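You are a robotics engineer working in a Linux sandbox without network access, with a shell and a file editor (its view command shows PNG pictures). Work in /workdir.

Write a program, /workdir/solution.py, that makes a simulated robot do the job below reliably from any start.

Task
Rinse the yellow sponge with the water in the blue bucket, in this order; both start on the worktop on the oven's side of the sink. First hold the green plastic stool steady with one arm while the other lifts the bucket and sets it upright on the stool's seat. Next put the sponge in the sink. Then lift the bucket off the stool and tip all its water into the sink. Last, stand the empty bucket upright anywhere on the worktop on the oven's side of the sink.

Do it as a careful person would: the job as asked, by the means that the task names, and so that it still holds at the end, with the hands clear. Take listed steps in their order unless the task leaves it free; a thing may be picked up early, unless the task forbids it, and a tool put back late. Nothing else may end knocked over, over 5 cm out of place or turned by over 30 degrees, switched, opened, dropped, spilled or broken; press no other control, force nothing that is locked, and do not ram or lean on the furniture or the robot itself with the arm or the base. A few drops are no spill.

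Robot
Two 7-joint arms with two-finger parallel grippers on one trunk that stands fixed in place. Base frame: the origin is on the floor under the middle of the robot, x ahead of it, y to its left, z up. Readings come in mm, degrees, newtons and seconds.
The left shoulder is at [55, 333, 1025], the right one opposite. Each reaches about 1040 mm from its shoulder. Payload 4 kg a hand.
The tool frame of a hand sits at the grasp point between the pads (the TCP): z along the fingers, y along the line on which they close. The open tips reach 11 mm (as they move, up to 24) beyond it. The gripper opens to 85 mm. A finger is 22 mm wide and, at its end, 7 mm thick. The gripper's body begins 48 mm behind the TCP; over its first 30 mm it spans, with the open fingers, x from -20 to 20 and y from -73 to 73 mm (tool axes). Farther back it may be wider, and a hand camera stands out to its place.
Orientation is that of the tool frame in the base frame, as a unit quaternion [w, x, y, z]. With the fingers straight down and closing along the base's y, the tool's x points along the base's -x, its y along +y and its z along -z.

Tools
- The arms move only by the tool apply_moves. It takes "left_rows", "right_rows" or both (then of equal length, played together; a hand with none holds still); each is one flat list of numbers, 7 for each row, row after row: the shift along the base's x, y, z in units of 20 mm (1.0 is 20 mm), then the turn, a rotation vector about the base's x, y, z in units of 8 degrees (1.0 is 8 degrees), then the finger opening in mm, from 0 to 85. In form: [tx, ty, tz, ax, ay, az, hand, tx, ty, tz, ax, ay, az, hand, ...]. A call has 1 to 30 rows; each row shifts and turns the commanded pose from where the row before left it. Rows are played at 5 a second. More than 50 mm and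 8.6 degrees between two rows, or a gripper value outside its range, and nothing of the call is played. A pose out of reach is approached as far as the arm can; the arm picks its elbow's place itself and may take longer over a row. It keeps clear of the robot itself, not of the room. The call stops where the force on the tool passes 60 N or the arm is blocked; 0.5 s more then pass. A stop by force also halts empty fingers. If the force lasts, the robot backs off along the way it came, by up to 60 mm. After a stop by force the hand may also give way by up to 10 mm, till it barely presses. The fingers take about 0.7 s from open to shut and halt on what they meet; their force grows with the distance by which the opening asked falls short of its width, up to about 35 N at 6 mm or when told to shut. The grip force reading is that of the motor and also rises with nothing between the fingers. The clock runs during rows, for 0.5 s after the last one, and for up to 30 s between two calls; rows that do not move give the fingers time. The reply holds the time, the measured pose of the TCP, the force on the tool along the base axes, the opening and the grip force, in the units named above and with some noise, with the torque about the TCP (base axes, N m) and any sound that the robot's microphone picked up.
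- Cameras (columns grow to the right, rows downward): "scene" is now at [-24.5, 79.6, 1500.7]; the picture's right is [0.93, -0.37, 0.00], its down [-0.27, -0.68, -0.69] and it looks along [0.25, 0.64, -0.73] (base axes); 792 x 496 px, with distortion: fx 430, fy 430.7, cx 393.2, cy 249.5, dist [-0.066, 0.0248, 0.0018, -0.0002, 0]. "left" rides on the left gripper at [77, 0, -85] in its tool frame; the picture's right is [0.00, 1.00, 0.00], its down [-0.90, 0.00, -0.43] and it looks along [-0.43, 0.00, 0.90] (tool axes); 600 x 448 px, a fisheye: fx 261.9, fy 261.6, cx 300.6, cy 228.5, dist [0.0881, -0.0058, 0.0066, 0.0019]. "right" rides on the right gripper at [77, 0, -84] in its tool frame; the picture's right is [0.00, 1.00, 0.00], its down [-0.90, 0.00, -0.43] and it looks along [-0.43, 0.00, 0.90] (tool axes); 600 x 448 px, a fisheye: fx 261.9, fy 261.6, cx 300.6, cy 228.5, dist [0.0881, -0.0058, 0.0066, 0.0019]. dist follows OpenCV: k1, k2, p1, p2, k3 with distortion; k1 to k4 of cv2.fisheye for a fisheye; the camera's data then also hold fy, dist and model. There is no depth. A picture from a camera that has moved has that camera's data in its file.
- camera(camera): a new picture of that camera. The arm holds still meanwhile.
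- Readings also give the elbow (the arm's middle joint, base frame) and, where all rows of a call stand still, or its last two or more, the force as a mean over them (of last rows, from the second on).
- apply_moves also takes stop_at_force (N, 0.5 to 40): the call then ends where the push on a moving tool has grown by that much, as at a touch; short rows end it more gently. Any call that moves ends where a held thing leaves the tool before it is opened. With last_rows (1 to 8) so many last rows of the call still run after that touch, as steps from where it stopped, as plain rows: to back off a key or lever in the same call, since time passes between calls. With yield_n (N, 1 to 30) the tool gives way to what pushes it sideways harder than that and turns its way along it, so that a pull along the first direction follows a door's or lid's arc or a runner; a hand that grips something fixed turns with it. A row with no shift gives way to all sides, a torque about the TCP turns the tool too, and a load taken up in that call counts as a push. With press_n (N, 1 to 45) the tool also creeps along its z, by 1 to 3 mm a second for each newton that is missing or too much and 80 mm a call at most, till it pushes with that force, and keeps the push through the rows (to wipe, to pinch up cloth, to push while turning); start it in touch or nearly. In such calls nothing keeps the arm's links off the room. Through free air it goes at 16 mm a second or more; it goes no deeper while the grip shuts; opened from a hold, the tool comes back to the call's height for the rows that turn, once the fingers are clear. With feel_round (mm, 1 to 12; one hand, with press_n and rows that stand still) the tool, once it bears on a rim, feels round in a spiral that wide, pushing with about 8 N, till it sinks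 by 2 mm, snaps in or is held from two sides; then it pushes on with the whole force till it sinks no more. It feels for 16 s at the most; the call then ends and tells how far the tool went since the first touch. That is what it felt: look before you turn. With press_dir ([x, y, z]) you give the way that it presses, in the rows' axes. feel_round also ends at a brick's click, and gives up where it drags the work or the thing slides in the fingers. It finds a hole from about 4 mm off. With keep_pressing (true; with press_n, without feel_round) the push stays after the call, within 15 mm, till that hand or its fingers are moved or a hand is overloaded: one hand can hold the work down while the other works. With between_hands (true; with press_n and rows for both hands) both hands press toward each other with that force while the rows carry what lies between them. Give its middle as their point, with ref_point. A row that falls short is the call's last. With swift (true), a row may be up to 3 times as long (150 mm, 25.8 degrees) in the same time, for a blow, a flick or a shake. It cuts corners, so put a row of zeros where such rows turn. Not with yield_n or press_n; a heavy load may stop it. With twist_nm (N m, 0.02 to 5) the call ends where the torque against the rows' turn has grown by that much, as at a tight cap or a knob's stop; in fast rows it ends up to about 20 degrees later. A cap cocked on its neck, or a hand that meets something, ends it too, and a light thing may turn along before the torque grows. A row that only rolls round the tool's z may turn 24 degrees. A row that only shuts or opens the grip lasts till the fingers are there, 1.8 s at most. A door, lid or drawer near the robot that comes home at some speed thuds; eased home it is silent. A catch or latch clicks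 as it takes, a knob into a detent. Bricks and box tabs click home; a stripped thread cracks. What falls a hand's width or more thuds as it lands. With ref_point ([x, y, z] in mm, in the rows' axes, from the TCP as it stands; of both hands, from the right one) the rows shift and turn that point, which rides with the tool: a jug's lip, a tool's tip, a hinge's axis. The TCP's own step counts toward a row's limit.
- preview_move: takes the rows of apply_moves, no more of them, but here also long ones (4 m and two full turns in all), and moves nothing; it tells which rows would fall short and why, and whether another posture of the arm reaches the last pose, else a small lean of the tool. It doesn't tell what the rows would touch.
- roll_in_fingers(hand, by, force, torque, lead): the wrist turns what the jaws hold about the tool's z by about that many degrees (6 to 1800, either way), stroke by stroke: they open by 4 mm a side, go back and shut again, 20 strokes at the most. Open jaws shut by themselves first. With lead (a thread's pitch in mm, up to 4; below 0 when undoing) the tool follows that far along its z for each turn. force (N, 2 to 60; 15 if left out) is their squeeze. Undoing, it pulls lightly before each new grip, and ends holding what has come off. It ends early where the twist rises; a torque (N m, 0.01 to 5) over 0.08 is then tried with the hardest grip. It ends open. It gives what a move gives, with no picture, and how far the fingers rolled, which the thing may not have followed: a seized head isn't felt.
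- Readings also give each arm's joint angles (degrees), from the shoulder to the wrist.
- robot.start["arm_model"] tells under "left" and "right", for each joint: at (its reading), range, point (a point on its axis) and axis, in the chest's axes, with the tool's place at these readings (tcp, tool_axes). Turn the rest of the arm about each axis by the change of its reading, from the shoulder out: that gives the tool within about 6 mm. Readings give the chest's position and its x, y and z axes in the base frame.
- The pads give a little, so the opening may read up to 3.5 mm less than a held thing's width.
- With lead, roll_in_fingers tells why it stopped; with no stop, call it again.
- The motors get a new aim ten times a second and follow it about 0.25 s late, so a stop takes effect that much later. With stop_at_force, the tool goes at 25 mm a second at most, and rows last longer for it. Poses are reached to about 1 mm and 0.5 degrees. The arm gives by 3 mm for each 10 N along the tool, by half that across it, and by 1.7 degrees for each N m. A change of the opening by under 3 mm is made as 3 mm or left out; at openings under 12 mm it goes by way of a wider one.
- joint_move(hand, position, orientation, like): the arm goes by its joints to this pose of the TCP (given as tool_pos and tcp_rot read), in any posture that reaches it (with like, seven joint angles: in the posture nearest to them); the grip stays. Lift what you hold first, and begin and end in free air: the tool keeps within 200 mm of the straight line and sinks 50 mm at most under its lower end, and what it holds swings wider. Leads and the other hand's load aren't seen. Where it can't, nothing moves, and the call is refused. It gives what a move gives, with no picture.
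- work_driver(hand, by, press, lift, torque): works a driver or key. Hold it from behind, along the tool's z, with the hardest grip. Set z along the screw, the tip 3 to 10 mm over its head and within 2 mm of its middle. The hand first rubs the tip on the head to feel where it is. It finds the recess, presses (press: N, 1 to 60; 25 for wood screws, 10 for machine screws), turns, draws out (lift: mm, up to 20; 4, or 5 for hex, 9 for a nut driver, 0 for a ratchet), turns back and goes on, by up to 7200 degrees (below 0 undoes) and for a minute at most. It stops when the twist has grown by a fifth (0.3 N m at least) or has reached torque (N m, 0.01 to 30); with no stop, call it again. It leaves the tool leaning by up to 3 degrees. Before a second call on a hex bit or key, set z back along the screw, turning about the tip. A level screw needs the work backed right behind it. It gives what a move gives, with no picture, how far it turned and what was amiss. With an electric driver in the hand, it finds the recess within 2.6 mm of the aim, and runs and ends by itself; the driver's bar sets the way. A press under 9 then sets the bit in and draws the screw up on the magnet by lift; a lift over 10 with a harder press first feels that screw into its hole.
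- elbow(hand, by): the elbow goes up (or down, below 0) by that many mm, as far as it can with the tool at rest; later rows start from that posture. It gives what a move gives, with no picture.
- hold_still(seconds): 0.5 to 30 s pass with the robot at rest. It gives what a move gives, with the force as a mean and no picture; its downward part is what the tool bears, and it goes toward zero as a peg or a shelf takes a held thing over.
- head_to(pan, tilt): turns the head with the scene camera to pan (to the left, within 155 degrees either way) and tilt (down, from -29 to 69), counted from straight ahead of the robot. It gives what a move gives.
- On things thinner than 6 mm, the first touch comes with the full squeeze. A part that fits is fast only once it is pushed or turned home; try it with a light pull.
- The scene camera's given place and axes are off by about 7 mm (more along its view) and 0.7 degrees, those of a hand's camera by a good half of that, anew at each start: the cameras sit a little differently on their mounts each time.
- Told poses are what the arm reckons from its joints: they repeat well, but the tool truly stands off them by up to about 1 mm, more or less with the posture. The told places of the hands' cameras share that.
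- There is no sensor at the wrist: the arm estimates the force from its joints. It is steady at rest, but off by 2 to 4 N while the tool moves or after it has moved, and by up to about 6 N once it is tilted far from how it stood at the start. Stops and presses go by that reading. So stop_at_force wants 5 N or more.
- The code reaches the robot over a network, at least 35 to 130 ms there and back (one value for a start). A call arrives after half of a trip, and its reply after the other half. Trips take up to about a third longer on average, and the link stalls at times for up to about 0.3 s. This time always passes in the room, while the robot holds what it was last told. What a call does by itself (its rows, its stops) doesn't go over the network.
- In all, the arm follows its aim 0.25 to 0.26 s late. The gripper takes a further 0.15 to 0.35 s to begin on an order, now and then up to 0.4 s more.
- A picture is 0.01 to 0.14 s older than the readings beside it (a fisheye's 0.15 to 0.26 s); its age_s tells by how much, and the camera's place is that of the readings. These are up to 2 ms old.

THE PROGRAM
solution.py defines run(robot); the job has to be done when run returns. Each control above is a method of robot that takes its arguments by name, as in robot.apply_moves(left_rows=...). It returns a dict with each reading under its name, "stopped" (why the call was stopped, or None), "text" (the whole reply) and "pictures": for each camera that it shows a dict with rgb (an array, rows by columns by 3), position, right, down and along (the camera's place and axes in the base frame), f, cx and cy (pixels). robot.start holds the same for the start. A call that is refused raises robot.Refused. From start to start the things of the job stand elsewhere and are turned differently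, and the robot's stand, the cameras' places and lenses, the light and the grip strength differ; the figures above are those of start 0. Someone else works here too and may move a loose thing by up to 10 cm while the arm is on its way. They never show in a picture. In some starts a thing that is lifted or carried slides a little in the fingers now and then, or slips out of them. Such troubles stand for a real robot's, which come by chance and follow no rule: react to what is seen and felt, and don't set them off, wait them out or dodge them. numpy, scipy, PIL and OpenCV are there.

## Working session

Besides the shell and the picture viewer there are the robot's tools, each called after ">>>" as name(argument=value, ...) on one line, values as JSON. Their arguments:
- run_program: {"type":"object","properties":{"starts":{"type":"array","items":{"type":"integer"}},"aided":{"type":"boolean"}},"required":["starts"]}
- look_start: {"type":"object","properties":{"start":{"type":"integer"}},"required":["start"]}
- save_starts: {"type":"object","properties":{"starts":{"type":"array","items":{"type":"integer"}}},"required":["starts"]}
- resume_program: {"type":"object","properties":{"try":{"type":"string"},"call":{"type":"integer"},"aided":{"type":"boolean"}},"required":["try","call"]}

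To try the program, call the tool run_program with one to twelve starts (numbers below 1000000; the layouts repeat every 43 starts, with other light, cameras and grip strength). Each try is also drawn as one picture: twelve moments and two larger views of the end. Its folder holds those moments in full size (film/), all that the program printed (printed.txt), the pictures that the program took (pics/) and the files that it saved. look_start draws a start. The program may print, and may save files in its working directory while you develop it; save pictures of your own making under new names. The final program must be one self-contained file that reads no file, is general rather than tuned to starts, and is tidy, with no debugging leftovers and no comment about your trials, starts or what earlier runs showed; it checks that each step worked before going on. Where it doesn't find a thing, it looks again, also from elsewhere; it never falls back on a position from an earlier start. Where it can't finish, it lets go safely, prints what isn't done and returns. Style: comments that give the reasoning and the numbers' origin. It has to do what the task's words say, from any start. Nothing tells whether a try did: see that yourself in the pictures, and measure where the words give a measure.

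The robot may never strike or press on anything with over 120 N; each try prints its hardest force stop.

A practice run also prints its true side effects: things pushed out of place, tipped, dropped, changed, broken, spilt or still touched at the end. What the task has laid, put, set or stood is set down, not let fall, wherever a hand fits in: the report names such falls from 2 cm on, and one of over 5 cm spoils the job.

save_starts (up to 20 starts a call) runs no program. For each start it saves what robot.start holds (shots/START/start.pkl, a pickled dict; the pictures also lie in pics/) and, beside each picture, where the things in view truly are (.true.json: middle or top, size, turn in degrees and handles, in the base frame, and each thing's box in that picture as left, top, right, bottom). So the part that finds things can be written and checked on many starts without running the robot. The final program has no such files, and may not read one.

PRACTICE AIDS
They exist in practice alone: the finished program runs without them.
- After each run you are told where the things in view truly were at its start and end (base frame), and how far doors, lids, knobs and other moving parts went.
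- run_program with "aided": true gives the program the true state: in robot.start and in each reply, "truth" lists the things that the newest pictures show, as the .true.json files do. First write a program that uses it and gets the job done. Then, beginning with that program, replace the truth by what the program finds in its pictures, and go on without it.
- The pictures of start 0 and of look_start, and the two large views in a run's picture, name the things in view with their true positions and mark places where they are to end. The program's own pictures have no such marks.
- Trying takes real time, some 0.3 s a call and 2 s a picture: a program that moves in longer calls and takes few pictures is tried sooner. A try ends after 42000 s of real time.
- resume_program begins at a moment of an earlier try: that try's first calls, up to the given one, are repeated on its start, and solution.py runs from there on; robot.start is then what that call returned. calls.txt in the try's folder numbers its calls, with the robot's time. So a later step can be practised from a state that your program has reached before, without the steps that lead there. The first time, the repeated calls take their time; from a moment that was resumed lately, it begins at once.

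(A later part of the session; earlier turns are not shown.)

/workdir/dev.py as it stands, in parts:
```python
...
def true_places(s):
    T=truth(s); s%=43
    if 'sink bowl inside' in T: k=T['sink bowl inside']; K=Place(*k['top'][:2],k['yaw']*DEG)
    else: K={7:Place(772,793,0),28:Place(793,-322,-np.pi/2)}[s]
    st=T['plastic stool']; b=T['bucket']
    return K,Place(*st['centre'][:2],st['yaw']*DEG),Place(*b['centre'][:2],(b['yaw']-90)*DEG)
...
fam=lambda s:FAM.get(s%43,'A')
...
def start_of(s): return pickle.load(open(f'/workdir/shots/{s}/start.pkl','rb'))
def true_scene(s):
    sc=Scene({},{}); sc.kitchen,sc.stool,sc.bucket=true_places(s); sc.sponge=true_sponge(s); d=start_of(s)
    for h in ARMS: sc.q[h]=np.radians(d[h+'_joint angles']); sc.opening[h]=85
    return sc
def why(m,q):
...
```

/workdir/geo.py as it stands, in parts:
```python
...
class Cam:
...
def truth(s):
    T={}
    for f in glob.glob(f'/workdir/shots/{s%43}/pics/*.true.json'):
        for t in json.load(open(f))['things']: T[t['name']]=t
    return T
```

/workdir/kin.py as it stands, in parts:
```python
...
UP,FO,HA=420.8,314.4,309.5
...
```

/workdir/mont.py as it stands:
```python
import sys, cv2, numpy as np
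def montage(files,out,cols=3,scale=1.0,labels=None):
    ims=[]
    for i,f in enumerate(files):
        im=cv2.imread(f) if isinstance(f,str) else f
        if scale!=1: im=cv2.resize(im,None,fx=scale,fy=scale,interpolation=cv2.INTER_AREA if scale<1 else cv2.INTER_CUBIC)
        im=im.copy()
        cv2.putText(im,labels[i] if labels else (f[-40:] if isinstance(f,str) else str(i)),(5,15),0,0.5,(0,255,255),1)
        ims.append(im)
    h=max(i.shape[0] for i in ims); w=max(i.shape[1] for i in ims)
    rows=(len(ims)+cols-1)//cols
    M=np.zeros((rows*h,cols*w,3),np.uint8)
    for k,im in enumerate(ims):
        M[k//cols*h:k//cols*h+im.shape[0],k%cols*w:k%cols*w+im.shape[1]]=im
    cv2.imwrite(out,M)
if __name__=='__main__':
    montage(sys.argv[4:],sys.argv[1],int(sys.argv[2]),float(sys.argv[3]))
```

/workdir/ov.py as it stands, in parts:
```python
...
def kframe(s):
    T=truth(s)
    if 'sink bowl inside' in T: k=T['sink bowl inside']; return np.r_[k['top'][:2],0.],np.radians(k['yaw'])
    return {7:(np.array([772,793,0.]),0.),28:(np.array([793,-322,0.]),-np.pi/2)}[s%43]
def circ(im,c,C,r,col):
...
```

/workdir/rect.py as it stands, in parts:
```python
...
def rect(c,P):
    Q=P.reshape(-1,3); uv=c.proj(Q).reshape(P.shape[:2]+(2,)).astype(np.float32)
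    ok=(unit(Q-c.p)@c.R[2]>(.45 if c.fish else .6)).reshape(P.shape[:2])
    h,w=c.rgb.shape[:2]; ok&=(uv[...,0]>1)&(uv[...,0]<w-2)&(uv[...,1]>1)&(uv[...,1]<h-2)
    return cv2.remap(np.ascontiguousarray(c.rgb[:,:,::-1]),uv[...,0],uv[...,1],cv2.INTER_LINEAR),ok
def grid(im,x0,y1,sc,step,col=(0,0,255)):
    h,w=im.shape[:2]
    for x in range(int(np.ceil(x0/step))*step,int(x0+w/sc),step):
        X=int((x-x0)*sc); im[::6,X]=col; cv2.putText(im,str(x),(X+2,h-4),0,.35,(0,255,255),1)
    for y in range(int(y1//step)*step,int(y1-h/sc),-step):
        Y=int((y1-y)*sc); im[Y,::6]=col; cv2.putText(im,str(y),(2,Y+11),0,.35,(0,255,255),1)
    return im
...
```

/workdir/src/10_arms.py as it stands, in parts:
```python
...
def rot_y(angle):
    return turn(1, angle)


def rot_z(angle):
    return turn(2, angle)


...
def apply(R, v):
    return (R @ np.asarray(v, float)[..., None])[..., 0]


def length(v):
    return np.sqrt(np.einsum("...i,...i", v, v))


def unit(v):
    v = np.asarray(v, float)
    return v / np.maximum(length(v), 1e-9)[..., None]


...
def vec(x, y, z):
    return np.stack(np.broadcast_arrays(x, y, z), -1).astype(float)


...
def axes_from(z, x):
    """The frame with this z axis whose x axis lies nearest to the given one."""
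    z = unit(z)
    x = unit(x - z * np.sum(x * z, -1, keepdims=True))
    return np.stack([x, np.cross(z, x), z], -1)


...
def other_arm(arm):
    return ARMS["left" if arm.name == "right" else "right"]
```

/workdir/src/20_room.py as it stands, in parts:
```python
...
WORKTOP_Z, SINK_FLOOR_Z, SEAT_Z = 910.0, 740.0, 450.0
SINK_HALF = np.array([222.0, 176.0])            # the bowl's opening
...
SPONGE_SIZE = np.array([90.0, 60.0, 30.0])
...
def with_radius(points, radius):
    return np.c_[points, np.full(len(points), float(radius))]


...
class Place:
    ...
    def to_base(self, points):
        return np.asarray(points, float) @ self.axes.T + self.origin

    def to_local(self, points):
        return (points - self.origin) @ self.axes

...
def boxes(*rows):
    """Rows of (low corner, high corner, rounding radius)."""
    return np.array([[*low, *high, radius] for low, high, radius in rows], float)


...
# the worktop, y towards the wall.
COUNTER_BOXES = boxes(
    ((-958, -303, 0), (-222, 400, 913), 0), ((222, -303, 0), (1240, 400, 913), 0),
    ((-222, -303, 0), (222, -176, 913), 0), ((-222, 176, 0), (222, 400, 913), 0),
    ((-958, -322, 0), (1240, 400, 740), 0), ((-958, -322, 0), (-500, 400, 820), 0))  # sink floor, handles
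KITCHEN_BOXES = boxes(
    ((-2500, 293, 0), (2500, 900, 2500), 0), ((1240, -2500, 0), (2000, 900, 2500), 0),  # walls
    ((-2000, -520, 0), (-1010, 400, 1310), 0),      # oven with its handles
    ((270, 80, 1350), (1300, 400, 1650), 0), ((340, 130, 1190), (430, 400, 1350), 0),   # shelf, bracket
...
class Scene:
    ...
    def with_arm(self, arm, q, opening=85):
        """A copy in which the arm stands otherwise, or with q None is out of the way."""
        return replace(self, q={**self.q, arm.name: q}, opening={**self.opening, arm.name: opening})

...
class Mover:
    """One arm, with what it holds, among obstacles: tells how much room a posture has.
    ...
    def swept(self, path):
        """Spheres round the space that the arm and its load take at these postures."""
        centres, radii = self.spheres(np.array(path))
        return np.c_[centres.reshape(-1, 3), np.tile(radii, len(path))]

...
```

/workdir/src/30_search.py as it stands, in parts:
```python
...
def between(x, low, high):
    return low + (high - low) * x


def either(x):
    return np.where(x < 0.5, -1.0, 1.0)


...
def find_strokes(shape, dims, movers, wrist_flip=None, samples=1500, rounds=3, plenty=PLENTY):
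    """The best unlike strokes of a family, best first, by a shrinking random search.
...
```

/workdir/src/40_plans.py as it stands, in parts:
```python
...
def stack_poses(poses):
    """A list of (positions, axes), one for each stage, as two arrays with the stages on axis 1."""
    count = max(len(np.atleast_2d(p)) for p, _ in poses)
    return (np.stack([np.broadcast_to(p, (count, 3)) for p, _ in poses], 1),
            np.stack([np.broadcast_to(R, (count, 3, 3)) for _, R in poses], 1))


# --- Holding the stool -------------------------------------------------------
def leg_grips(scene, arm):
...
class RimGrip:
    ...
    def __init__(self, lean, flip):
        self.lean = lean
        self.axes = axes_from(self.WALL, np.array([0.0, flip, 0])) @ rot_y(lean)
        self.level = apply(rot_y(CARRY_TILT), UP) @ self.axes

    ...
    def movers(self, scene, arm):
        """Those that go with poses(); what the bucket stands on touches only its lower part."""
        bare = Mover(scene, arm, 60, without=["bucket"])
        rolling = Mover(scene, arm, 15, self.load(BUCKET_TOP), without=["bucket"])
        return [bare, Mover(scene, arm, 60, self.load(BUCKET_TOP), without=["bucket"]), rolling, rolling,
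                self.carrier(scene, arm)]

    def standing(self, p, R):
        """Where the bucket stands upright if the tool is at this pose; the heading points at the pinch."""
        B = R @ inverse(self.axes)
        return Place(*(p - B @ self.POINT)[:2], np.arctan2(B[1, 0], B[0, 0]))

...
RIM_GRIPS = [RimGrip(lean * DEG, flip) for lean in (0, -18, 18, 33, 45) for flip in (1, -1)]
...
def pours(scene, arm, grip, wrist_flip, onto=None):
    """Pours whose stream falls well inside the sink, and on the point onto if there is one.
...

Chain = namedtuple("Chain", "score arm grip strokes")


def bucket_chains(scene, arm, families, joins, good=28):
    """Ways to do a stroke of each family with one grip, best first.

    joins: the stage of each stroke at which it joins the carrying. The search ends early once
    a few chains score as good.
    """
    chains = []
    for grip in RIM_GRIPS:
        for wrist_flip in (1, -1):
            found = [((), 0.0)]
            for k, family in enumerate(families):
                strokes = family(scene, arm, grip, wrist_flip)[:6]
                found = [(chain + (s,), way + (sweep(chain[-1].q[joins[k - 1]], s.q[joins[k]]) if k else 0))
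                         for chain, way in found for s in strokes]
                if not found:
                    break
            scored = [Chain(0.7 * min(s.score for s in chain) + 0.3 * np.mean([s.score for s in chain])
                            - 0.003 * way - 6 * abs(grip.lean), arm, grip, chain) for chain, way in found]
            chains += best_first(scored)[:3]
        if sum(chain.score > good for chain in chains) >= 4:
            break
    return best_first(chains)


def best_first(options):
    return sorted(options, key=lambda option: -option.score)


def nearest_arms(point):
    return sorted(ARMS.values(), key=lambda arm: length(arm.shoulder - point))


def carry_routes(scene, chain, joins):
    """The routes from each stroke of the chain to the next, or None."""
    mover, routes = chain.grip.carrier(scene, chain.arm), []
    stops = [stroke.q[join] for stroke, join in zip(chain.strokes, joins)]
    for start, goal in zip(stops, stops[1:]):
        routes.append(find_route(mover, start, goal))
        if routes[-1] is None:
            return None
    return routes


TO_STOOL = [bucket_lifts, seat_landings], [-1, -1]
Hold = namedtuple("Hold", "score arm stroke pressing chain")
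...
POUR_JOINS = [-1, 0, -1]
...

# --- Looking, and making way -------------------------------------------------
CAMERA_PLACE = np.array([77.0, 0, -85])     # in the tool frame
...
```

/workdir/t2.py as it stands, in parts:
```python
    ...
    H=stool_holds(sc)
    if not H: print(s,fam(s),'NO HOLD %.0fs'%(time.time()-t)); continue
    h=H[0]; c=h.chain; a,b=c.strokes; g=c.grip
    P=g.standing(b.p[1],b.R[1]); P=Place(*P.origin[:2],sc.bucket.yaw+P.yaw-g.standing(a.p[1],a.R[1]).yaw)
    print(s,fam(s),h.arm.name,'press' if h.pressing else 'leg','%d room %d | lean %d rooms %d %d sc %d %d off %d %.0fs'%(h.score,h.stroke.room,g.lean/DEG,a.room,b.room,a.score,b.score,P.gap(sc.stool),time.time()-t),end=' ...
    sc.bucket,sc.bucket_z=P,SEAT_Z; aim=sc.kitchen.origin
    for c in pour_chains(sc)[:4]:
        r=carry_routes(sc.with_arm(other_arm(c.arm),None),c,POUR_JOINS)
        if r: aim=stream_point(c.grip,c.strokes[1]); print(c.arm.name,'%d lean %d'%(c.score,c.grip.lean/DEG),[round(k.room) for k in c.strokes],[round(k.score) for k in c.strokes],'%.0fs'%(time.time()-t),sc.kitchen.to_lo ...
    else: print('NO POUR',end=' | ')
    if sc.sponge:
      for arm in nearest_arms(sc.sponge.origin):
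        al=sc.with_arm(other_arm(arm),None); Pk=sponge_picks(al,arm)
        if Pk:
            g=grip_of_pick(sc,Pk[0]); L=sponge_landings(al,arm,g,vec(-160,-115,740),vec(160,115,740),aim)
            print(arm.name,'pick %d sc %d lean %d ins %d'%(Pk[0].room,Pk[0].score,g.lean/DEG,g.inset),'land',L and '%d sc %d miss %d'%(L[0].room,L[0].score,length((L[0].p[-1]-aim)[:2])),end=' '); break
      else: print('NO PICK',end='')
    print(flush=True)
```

View /workdir/v/a.png

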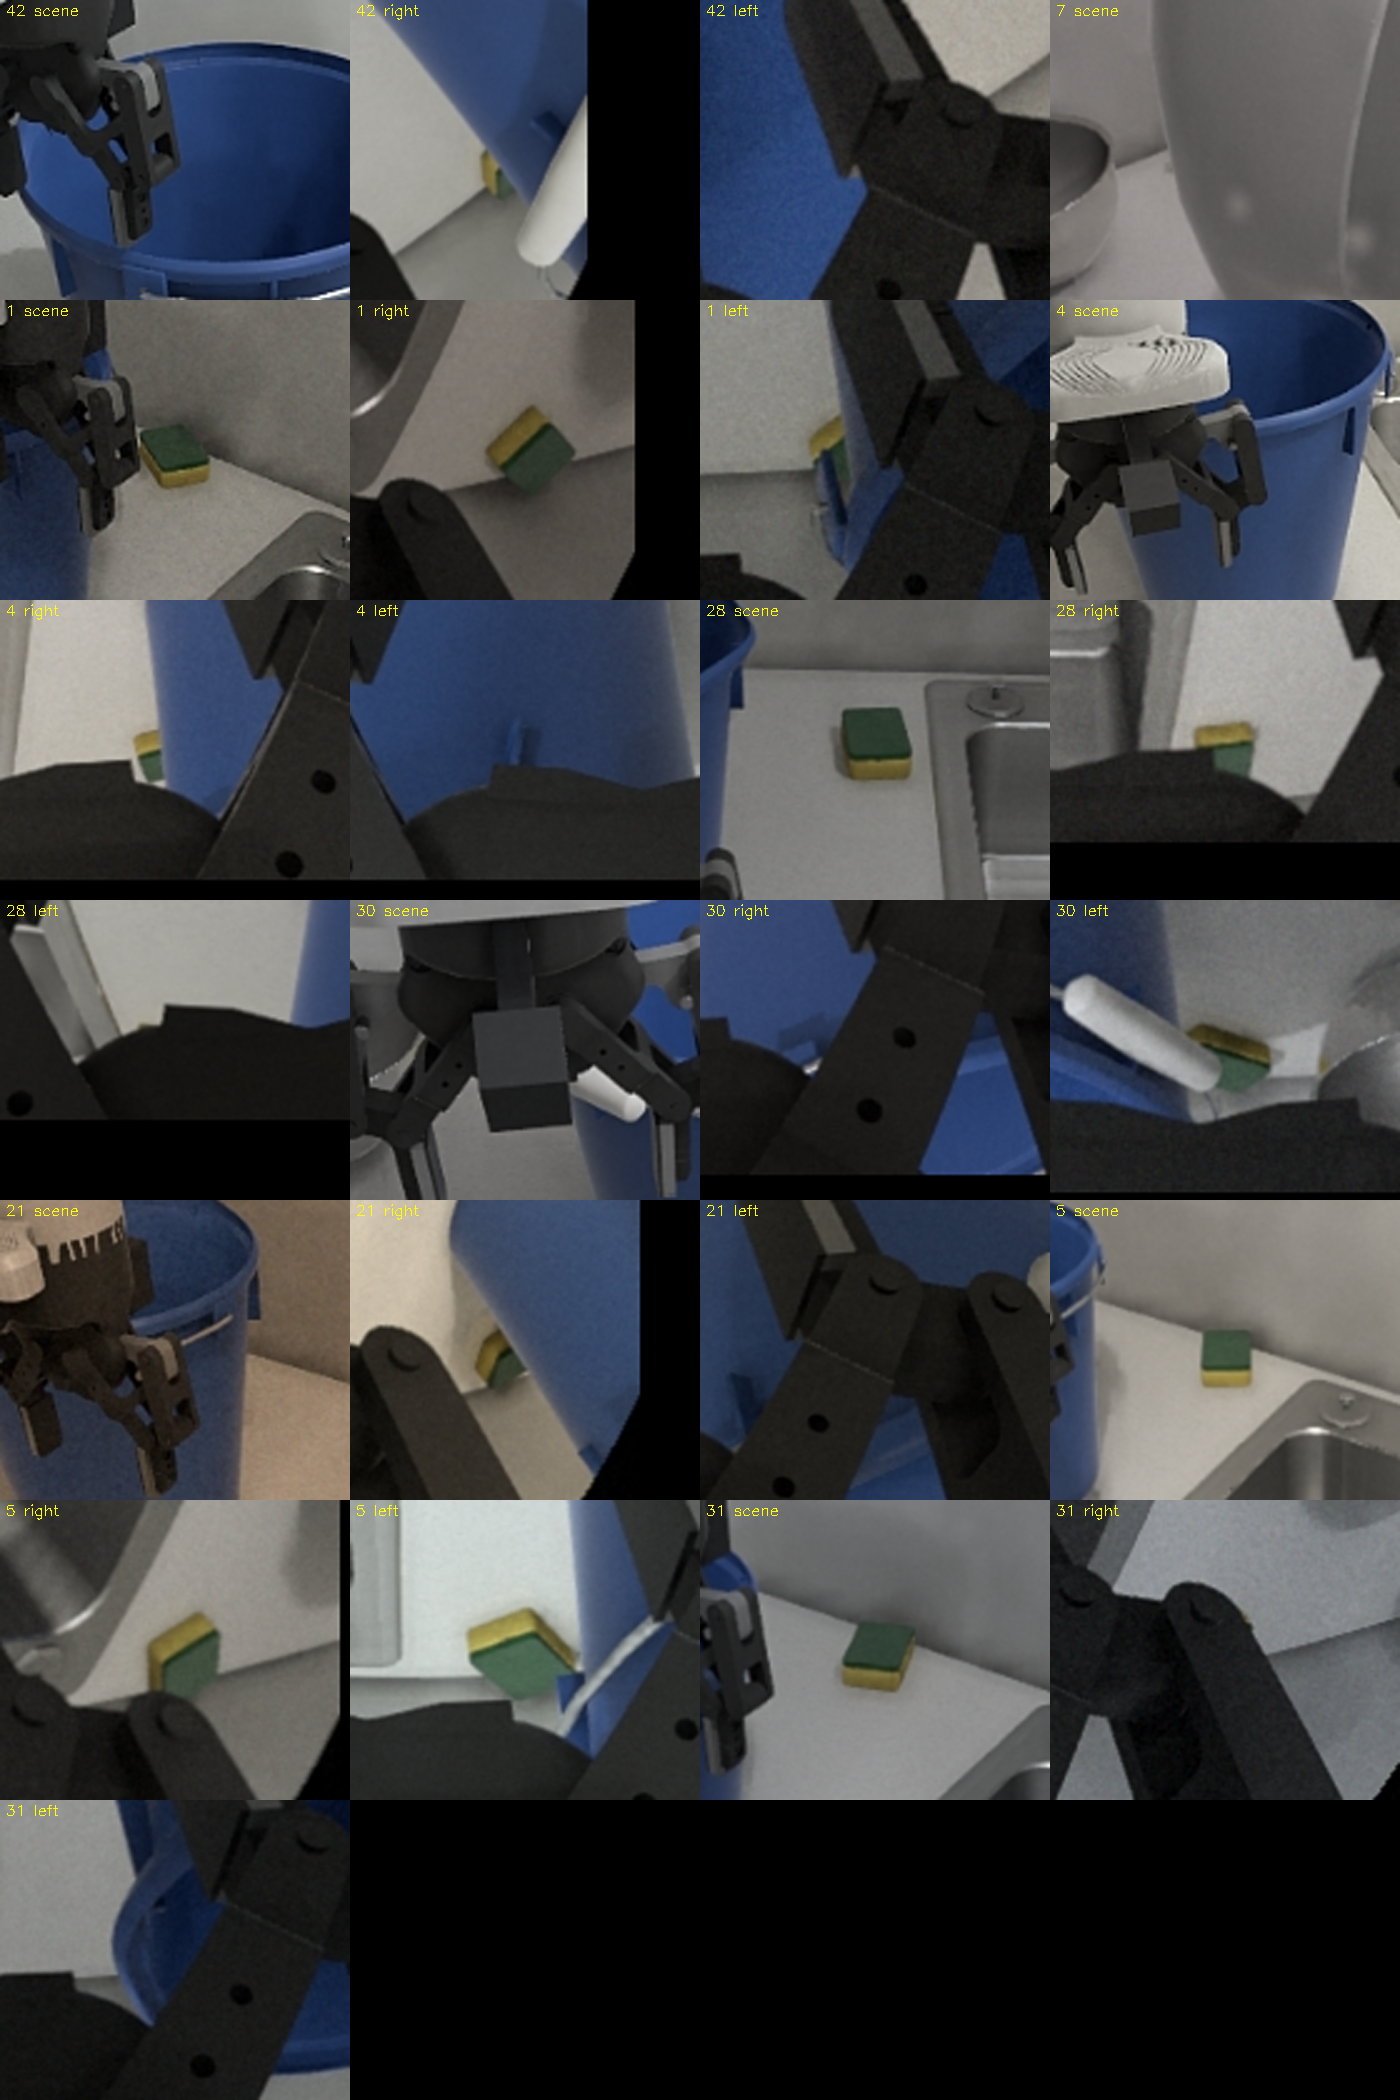

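```bash
cd /workdir; python3 - <<'E'
from dev import *
for s in (7,28): print(s,{k:v.get('top') or v.get('centre') for k,v in truth(s).items()})
E
sed -i 's/28:Place(793,-322/28:Place(793,-372/' dev.py; sed -i 's/((-2500, 293, 0)/((-2500, 303, 0)/' src/20_room.py
cat > t5.py <<'E'
from dev import *
import sys
for s in map(int,sys.argv[1:]):
    sc=true_scene(s)
    for arm in ARMS.values():
        al=sc.with_arm(other_arm(arm),None)
        for f in (bucket_lifts,seat_landings):
            res=[]
            for g in RIM_GRIPS:
                for wf in (1,-1):
                    P=f(al,arm,g,wf)
                    if P: res.append((P[0].score,g,wf,P[0]))
            res.sort(key=lambda r:-r[0])
            print(s,arm.name,f.__name__,[(round(r[0]),round(r[1].lean/DEG),r[2]) for r in res[:8]])
            if res:
                _,g,wf,P=res[0]
                print('     ',[why(m,q) for m,q in zip(g.movers(al,arm),P.q)][1::2])
E
python3 t5.py 28 30 41
```

```text
7 {'plastic stool': [494.0, 69.0, 225.0], 'bucket': [374.0, 592.0, 1042.0], 'green stool seat': [494.0, 69.0, 450.0], 'sponge': [197.0, 1034.0, 926.0], 'sink bowl': [772.0, 794.0, 752.0], 'left baking unit worktop': [144.0, 788.0, 910.0], 'bucket handle': [377.0, 725.0, 1148.0]}
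28 {'plastic stool': [316.0, -356.0, 225.0], 'bucket': [739.0, 205.0, 1042.0], 'green stool seat': [316.0, -356.0, 450.0], 'sponge': [1007.0, -43.0, 926.0], 'sink bowl': [895.0, -372.0, 752.0]}
28 left bucket_lifts [(18, 45, -1), (18, 45, 1), (-25, 33, 1), (-27, 33, -1)]
      ['room 38 kitchen:39@54 counter:147@54 reach:193@0', 'room 133 counter:134@59 joint:141@5 kitchen:153@54']
28 left seat_landings []
28 right bucket_lifts []
28 right seat_landings [(3, -18, 1), (2, -18, 1), (2, 18, -1), (2, 18, -1), (2, 0, 1), (2, 0, -1), (1, -18, -1), (1, 18, 1)]
      ['room 2 counter:3@48 robot:4@36 joint:129@4', 'room 4 counter:5@48 robot:7@35 joint:129@4']
30 left bucket_lifts [(13, 45, 1), (9, 45, -1), (2, 45, 1), (-1, 45, -1)]
      ['room 94 kitchen:94@1 joint:106@3 counter:147@54', 'room 101 joint:102@3 kitchen:115@0 reach:121@0']
30 left seat_landings []
30 right bucket_lifts [(40, 45, 1), (40, 33, 1), (40, 45, -1), (38, 33, -1), (35, 45, 1), (35, 33, 1), (34, 45, -1), (33, 33, -1)]
      ['room 96 kitchen:97@63 counter:147@54 robot:171@5', 'room 133 counter:134@59 kitchen:213@47 robot:217@5']
30 right seat_landings [(-10, 0, -1), (-12, 0, 1), (-13, 0, -1), (-14, 0, 1), (-23, -18, 1)]
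      ['room 8 robot:8@36 counter:9@51 joint:83@4', 'room 76 robot:77@55 joint:106@4 counter:109@50']
41 left bucket_lifts []
41 left seat_landings []
41 right bucket_lifts [(40, 33, 1), (40, 45, 1), (40, 33, 1), (40, 45, 1), (40, 18, 1), (40, 18, 1), (39, 33, -1), (39, 45, -1)]
      ['room 147 counter:147@54 kitchen:183@63 robot:188@5', 'room 133 counter:134@59 kitchen:185@43 joint:207@6']
41 right seat_landings [(-7, 0, -1), (-8, 0, 1), (-8, 0, 1), (-8, 18, -1), (-9, 0, -1), (-10, 18, 1), (-10, -18, -1), (-12, -18, 1)]
      ['room 3 robot:4@36 counter:4@48 joint:33@4', 'room 16 counter:17@48 robot:31@34 joint:79@4']
```

```bash
cd /workdir; sed -i 's/28:Place(793,-372/28:Place(893,-372/' dev.py; sed -i 's/28:(np.array(\[793,-322/28:(np.array([893,-372/' ov.py; cat > t6.py <<'E'
from dev import *
from geo import Cam
from rect import rect,grid
from mont import montage
sc=.6; u,z=np.meshgrid(np.arange(-1050,900,1/sc),np.arange(950,0,-1/sc))
ims=[];lab=[]
for s,n in ((4,'scene'),(28,'scene'),(20,'scene'),(7,'scene')):
    K,_,_=true_places(s); c=Cam(start_of(s)['pictures'][n])
    ims.append(grid(rect(c,K.to_base(vec(u,-283,z)))[0],-1050,950,sc,100)); lab.append(f'{s} cam {K.to_local(c.p)}')
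montage(ims,'v/a.png',2,.8,lab)
E
python3 t6.py
```

```text
(no output)
```

View /workdir/v/a.png

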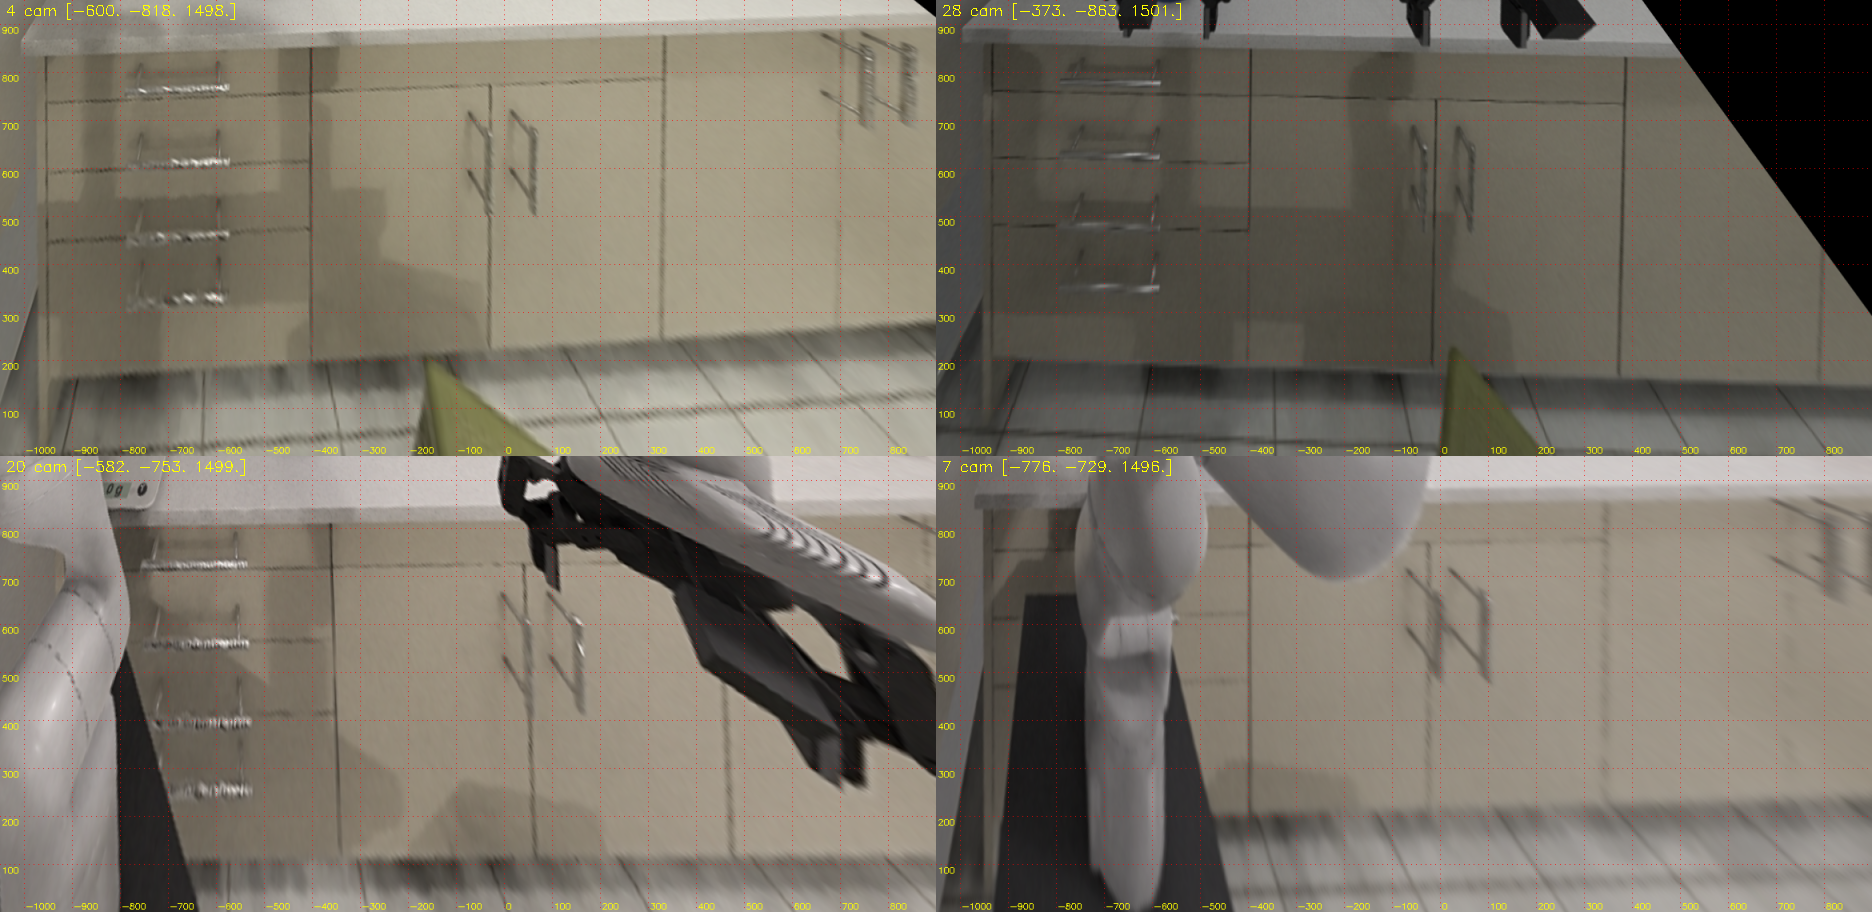

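```bash
cd /workdir; python3 - <<'E'
s=open('src/20_room.py').read()
a=s.index('COUNTER_BOXES = '); b=s.index('KITCHEN_BOXES = ')
s=s[:a]+'''COUNTER_BOXES = boxes(
    ((-958, -288, 0), (-222, 400, 913), 0), ((222, -288, 0), (1240, 400, 913), 0),      # round the sink
    ((-222, -288, 0), (222, -176, 913), 0), ((-222, 176, 0), (222, 400, 913), 0),
    ((-222, -176, 0), (222, 176, 740), 0), ((-958, -303, 865), (1240, -280, 913), 0),   # its floor, front edge
    ((-800, -325, 330), (-560, -280, 835), 0), ((-60, -325, 540), (60, -280, 740), 0),  # handles
    ((650, -325, 650), (1240, -280, 850), 0))
'''+s[b:]
open('src/20_room.py','w').write(s)

s=open('src/40_plans.py').read()
a=s.index('Chain = namedtuple'); b=s.index('TO_STOOL = ')
gen=s[a:b]; s=s[:a]+s[b:]
gen=gen.replace('def bucket_chains(scene, arm, families, joins, good=28):','def find_chains(scene, arm, grips, families, joins, good=28):').replace('for grip in RIM_GRIPS:','for grip in grips:')
gen=gen.replace('"score arm grip strokes"','"score arm grip strokes joins"').replace('- 0.003 * way - 6 * abs(grip.lean), arm, grip, chain) for','- 0.003 * way - grip.cost, arm, grip, chain, joins) for')
gen=gen.replace('def carry_routes(scene, chain, joins):','def carry_routes(scene, chain):').replace('zip(chain.strokes, joins)','zip(chain.strokes, chain.joins)')
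s=s.replace('# --- Holding the stool',gen+'# --- Holding the stool')
s=s.replace('''        self.lean = lean
        self.axes = axes_from(self.WALL''','''        self.cost = 6 * abs(lean)
        self.axes = axes_from(self.WALL''')
a=s.index('TO_STOOL = '); b=s.index('# --- Looking')
s=s[:a]+'''def stool_chains(scene, arm):
    return find_chains(scene, arm, RIM_GRIPS, [bucket_lifts, seat_landings], [-1, -1])


Hold = namedtuple("Hold", "score arm stroke pressing chain")


def stool_holds(scene):
    """Ways to hold the stool that leave the other arm a way to bring the bucket, best first.

    A grip on a leg holds it in all directions, so it counts for more than a press on the seat.
    """
    holds = []
    for carrier in nearest_arms(scene.bucket.origin + WORKTOP_Z * UP):
        holder = other_arm(carrier)
        alone = scene.with_arm(holder, None).with_arm(carrier, None)
        for chain in stool_chains(alone, carrier)[:6]:
            landing = chain.strokes[1]
            kept_free = replace(alone, bucket=chain.grip.standing(landing.p[1], landing.R[1]), bucket_z=SEAT_Z,
                                reserved=chain.grip.carrier(alone, carrier).swept(landing.q[1:]))
            for family, bonus in ((leg_grips, 25), (seat_presses, 0)):
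                for stroke in family(kept_free, holder)[:2]:
                    if carry_routes(alone.with_arm(holder, stroke.q[-1]), chain):
                        score = min(stroke.score, 25) + bonus * min(stroke.room / 15, 1) + 0.5 * chain.score
                        holds.append(Hold(score, holder, stroke, family is seat_presses, chain))
                if holds and best_first(holds)[0].score > 55:
                    return best_first(holds)
    return best_first(holds)


def either_arm(scene, point, search, enough=15):
    """The options of the arm nearer to the point, and of the other too if those are poor."""
    options = []
    for arm in nearest_arms(point):
        options = best_first(options + search(scene.with_arm(other_arm(arm), None), arm))
        if options and options[0].score > enough:
            break
    return options


def pour_chains(scene, onto=None):
    """Ways to lift the bucket, pour it and stand it on the worktop, best first."""
    families = [bucket_lifts, lambda *args: pours(*args, onto), worktop_landings]
    return either_arm(scene, (scene.bucket.origin + scene.kitchen.origin) / 2,
                      lambda alone, arm: find_chains(alone, arm, RIM_GRIPS, families, [-1, 0, -1], good=22))


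# --- The sponge --------------------------------------------------------------
TOOL_DOWN = np.diag([-1.0, 1.0, -1.0])


class SpongeGrip:
    """A grip across the sponge's width, the hand leaning towards one of its ends.

    inset: how far from the middle, towards that end, the fingers take it. The lowest edge of
    the fingertips, which reach 21 mm past the TCP and are 22 mm wide, stays 5 mm over the top.
    """
    OPENING = 80

    def __init__(self, lean, inset):
        self.cost = 6 * lean ** 2 + 0.15 * abs(inset)
        self.axes = TOOL_DOWN @ rot_y(lean)
        self.point = vec(inset, 0, 5 + 21 * np.cos(lean) + 11 * abs(np.sin(lean)))

    def tool(self, base, heading, tilt):
        """The tool pose for the sponge on base; a tilt stands it on the edge of one end."""
        S = rot_z(heading) @ rot_y(tilt)
        raised = base + SPONGE_SIZE[0] / 2 * np.abs(np.sin(tilt))[..., None] * UP
        return raised + apply(S, self.point), S @ self.axes

    def carrier(self, scene, arm):
        corners = np.array([[x, y, 15] for x in (-30, 0, 30) for y in (-14, 14)])
        return Mover(scene, arm, 50, with_radius((corners - self.point) @ self.axes, 20))


SPONGE_GRIPS = [SpongeGrip(lean * DEG, inset) for lean, inset in
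                ((0, 0), (22, 0), (-22, 0), (38, 0), (22, 20), (-22, -20), (40, 20), (54, 10), (66, 20))]


def sponge_picks(scene, arm, grip, wrist_flip):
    """The light sponge turns into line between the jaws, so these may come a little askew."""
    def shape(x):
        skew = 15 * DEG * (2 * x[:, 1] - 1) ** 3
        along = scene.sponge.yaw + (x[:, 0] < 0.5) * np.pi
        p, R = grip.tool(scene.sponge.origin + WORKTOP_Z * UP, along, 0 * along)
        R = rot_z(skew) @ R
        return (*stack_poses([(p + 60 * UP - 30 * R[..., 2], R), (p, R), (p + 70 * UP, R)]), 60 * np.abs(skew))

    free, close = Mover(scene, arm, grip.OPENING), Mover(scene, arm, grip.OPENING, near={"counter": 22})
    return [s for s in find_strokes(shape, 2, [free, close, free], wrist_flip, samples=900) if s.room > 12]


def sponge_landings(scene, arm, grip, wrist_flip, aim):
    """Strokes that lay the sponge on the sink's floor, close to aim."""
    def shape(x):
        base = scene.kitchen.to_base(vec(*((2 * x[:, :2] - 1) * (SINK_HALF - 65)).T, SINK_FLOOR_Z))
        tilt = 22 * DEG * (2 * x[:, 3] - 1) ** 3
        p, R = grip.tool(base, x[:, 2] * 2 * np.pi, tilt)
        rise = (WORKTOP_Z - SINK_FLOOR_Z + 45) * UP - 100 * x[:, 4:5] * R[..., 2] * [1, 1, 0]
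        cost = 0.15 * np.maximum(length(base - aim) - 10, 0) + 30 * np.abs(tilt)
        return (*stack_poses([(p + rise, R), (p + rise / 2, R), (p, R)]), cost)

    free = grip.carrier(scene, arm)
    close = Mover(scene, arm, grip.OPENING, near={"counter": 12})
    return find_strokes(shape, 5, [free, free, close], wrist_flip, samples=3000, rounds=4)


def sponge_chains(scene, aim):
    families = [sponge_picks, lambda *args: sponge_landings(*args, aim)]
    return either_arm(scene, (scene.sponge.origin + aim) / 2,
                      lambda alone, arm: find_chains(alone, arm, SPONGE_GRIPS, families, [-1, 0]))


Drag = namedtuple("Drag", "score arm stroke")


def sponge_drags(scene):
    """Ways to draw the sponge with the fingertips from the wall or from the edge of reach.

    They bear on its nearer half, so that it also swings into line with the pull.
    """
    def search(alone, arm):
        def shape(x):
            start = scene.sponge.to_base(vec(between(x[:, 0], -25, 25), 0, WORKTOP_Z + SPONGE_SIZE[2]))
            end = scene.kitchen.to_base(vec(between(x[:, 1], -600, -350), between(x[:, 2], -120, 150), start[0, 2]))
            heading, pitch = between(x[:, 3], -4, 4), between(x[:, 4], 20, 85) * DEG
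            z = vec(np.cos(heading) * np.cos(pitch), np.sin(heading) * np.cos(pitch), -np.sin(pitch))
            R = axes_from(z, either(x[:, 5:6]) * UP)
            to_tcp = (11 * np.cos(pitch))[:, None] * UP - 24 * z
            gain = length(start - arm.shoulder) - length(end - arm.shoulder)
            leading = np.sum((start - scene.sponge.origin) * unit(end - start), 1)
            cost = 0.2 * np.abs(length(end - start) - 130) + 0.1 * (130 - gain) - 0.3 * leading - 6 * pitch
            return (*stack_poses([(start + to_tcp + 45 * UP, R), (start + to_tcp, R),
                                  (end + to_tcp, R), (end + to_tcp + 60 * UP, R)]), cost)

        mover = Mover(alone, arm, 0, near={"counter": 22})
        return [Drag(s.score, arm, s) for s in find_strokes(shape, 6, [mover] * 4, samples=15000, rounds=5)]

    return either_arm(scene, scene.sponge.origin, search)


'''+s[b:]
open('src/40_plans.py','w').write(s)
s=open('t2.py').read()
a=s.index('    if sc.sponge:')
s=s[:a].replace(',c,POUR_JOINS)',',c)')+'''    if sc.sponge:
        t=time.time(); C=sponge_chains(sc,aim)
        if C: c=C[0]; print(c.arm.name,'sponge %d grip %d'%(c.score,SPONGE_GRIPS.index(c.grip)),[round(k.room) for k in c.strokes],'miss %d'%length((c.strokes[1].p[-1]-aim)[:2]),end=' ')
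        if not C or C[0].score<5:
            D=sponge_drags(sc); print('DRAG',D and (D[0].arm.name,round(D[0].stroke.room),round(D[0].score),sc.kitchen.to_local(D[0].stroke.p[2])[:2]),end=' ')
        print('%.0fs'%(time.time()-t),end='')
    print(flush=True)
'''
s=s.replace("if not H: print(s,fam(s),'NO HOLD %.0fs'%(time.time()-t)); continue","if not H: print(s,fam(s),'NO HOLD %.0fs'%(time.time()-t)); continue")
s=s.replace("print(s,fam(s),h.arm","print(s,fam(s),h.arm").replace("g.lean/DEG","g.cost/6/DEG").replace("c.grip.lean/DEG","c.grip.cost/6/DEG")
open('t2.py','w').write(s)
E
export OMP_NUM_THREADS=1; (python3 t2.py 7 11 20 24 42 4 28 30  > /tmp/a.txt 2>&1 &  python3 t2.py 41 1 5 21 27 19 38 23 18 >/tmp/b.txt 2>&1; wait); cat /tmp/a.txt /tmp/b.txt
```

```text
7 A right leg 66 room 33 | lean 18 rooms 40 40 sc 38 39 off 0 2s | left 27 lean 33 [40, 40, 40] [39, 35, 40] 6s [-135.  -64.] | DRAG ('left', 40, 50, array([-595.,   95.])) 1s
11 A right leg 66 room 35 | lean 18 rooms 40 40 sc 38 38 off 0 1s | left 21 lean 45 [40, 40, 40] [30, 33, 40] 7s [-134.  -67.] | left sponge 33 grip 1 [40, 40] miss 28 0s
20 D right leg 65 room 33 | lean 33 rooms 40 40 sc 38 39 off 0 3s | left 25 lean 45 [40, 40, 40] [39, 33, 40] 8s [-150.  -62.] | left sponge 20 grip 1 [22, 40] miss 39 1s
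24 D right leg 65 room 32 | lean 33 rooms 40 40 sc 39 38 off 0 4s | left 15 lean 33 [40, 33, 40] [38, 23, 40] 6s [-143.  -74.] | left sponge 29 grip 1 [31, 40] miss 31 2s
42 D right leg 65 room 34 | lean 18 rooms 40 40 sc 38 38 off 0 2s | left 9 lean 33 [38, 19, 40] [36, 12, 40] 8s [-136.  -75.] | DRAG ('left', 39, 44, array([-451.,  114.])) 1s
4 C left leg 48 room 32 | lean 33 rooms 40 12 sc 39 -3 off 61 29s | right 8 lean 33 [13, 40, 40] [11, 33, 40] 8s [ 33. -92.] | DRAG ('right', 40, 47, array([-494.,  -32.])) 1s
28 C right leg 36 room 28 | lean 33 rooms 39 6 sc -21 -12 off 68 15s | NO POUR | right sponge -78 grip 8 [20, 40] miss 46 DRAG ('right', 40, 47, array([-347.,  -59.])) 1s
30 C NO HOLD 3s
41 C left leg 41 room 19 | lean 18 rooms 40 8 sc 39 -3 off 45 29s | right 2 lean 18 [9, 19, 32] [8, 12, 31] 8s [-117.  -97.] | right sponge 17 grip 6 [40, 40] miss 73 1s
1 B right press 31 room 40 | lean 18 rooms 38 37 sc 37 19 off 58 22s | left 27 lean 18 [36, 40, 40] [35, 36, 38] 4s [-69. -59.] | left sponge -1 grip 5 [12, 40] miss 27 DRAG ('left', 40, 53, array([-361.,  124.])) 1s
5 B right press -9 room 1 | lean 33 rooms 40 7 sc 30 -15 off 61 16s | left 14 lean 18 [19, 40, 40] [17, 37, 40] 12s [-87. -83.] | left sponge 30 grip 6 [39, 40] miss 27 1s
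21 B right press 27 room 28 | lean 45 rooms 40 34 sc 38 15 off 65 24s | left 26 lean 18 [35, 40, 40] [35, 34, 38] 4s [-73. -66.] | DRAG ('left', 40, 48, array([-485.,  134.])) 1s
27 B right press 10 room 15 | lean 18 rooms 10 17 sc 7 1 off 56 18s | left 11 lean 18 [17, 40, 40] [16, 36, 39] 9s [-72. -85.] | left sponge 36 grip 1 [40, 40] miss 9 0s
19 A right leg 66 room 35 | lean 18 rooms 40 40 sc 37 38 off 0 2s | left 25 lean 18 [40, 40, 40] [39, 32, 40] 6s [-149.  -68.] | left sponge -1 grip 3 [13, 40] miss 22 DRAG ('left', 40, 49, array([-437.,   95.])) 2s
38 D right leg 64 room 36 | lean 18 rooms 40 40 sc 34 39 off 0 1s | left 21 lean 45 [40, 34, 40] [38, 28, 40] 9s [-118.    6.] | left sponge 22 grip 3 [40, 40] miss 12 2s
23 D right leg 66 room 36 | lean 18 rooms 40 40 sc 38 39 off 0 2s | left 25 lean 45 [40, 40, 40] [38, 34, 40] 8s [-24. -64.] | left sponge 34 grip 2 [38, 40] miss 10 1s
18 D right leg 65 room 36 | lean 33 rooms 40 40 sc 38 39 off 0 3s | left 24 lean 45 [40, 40, 40] [39, 33, 40] 9s [-23. -64.] | left sponge 29 grip 6 [40, 40] miss 16 2s
```

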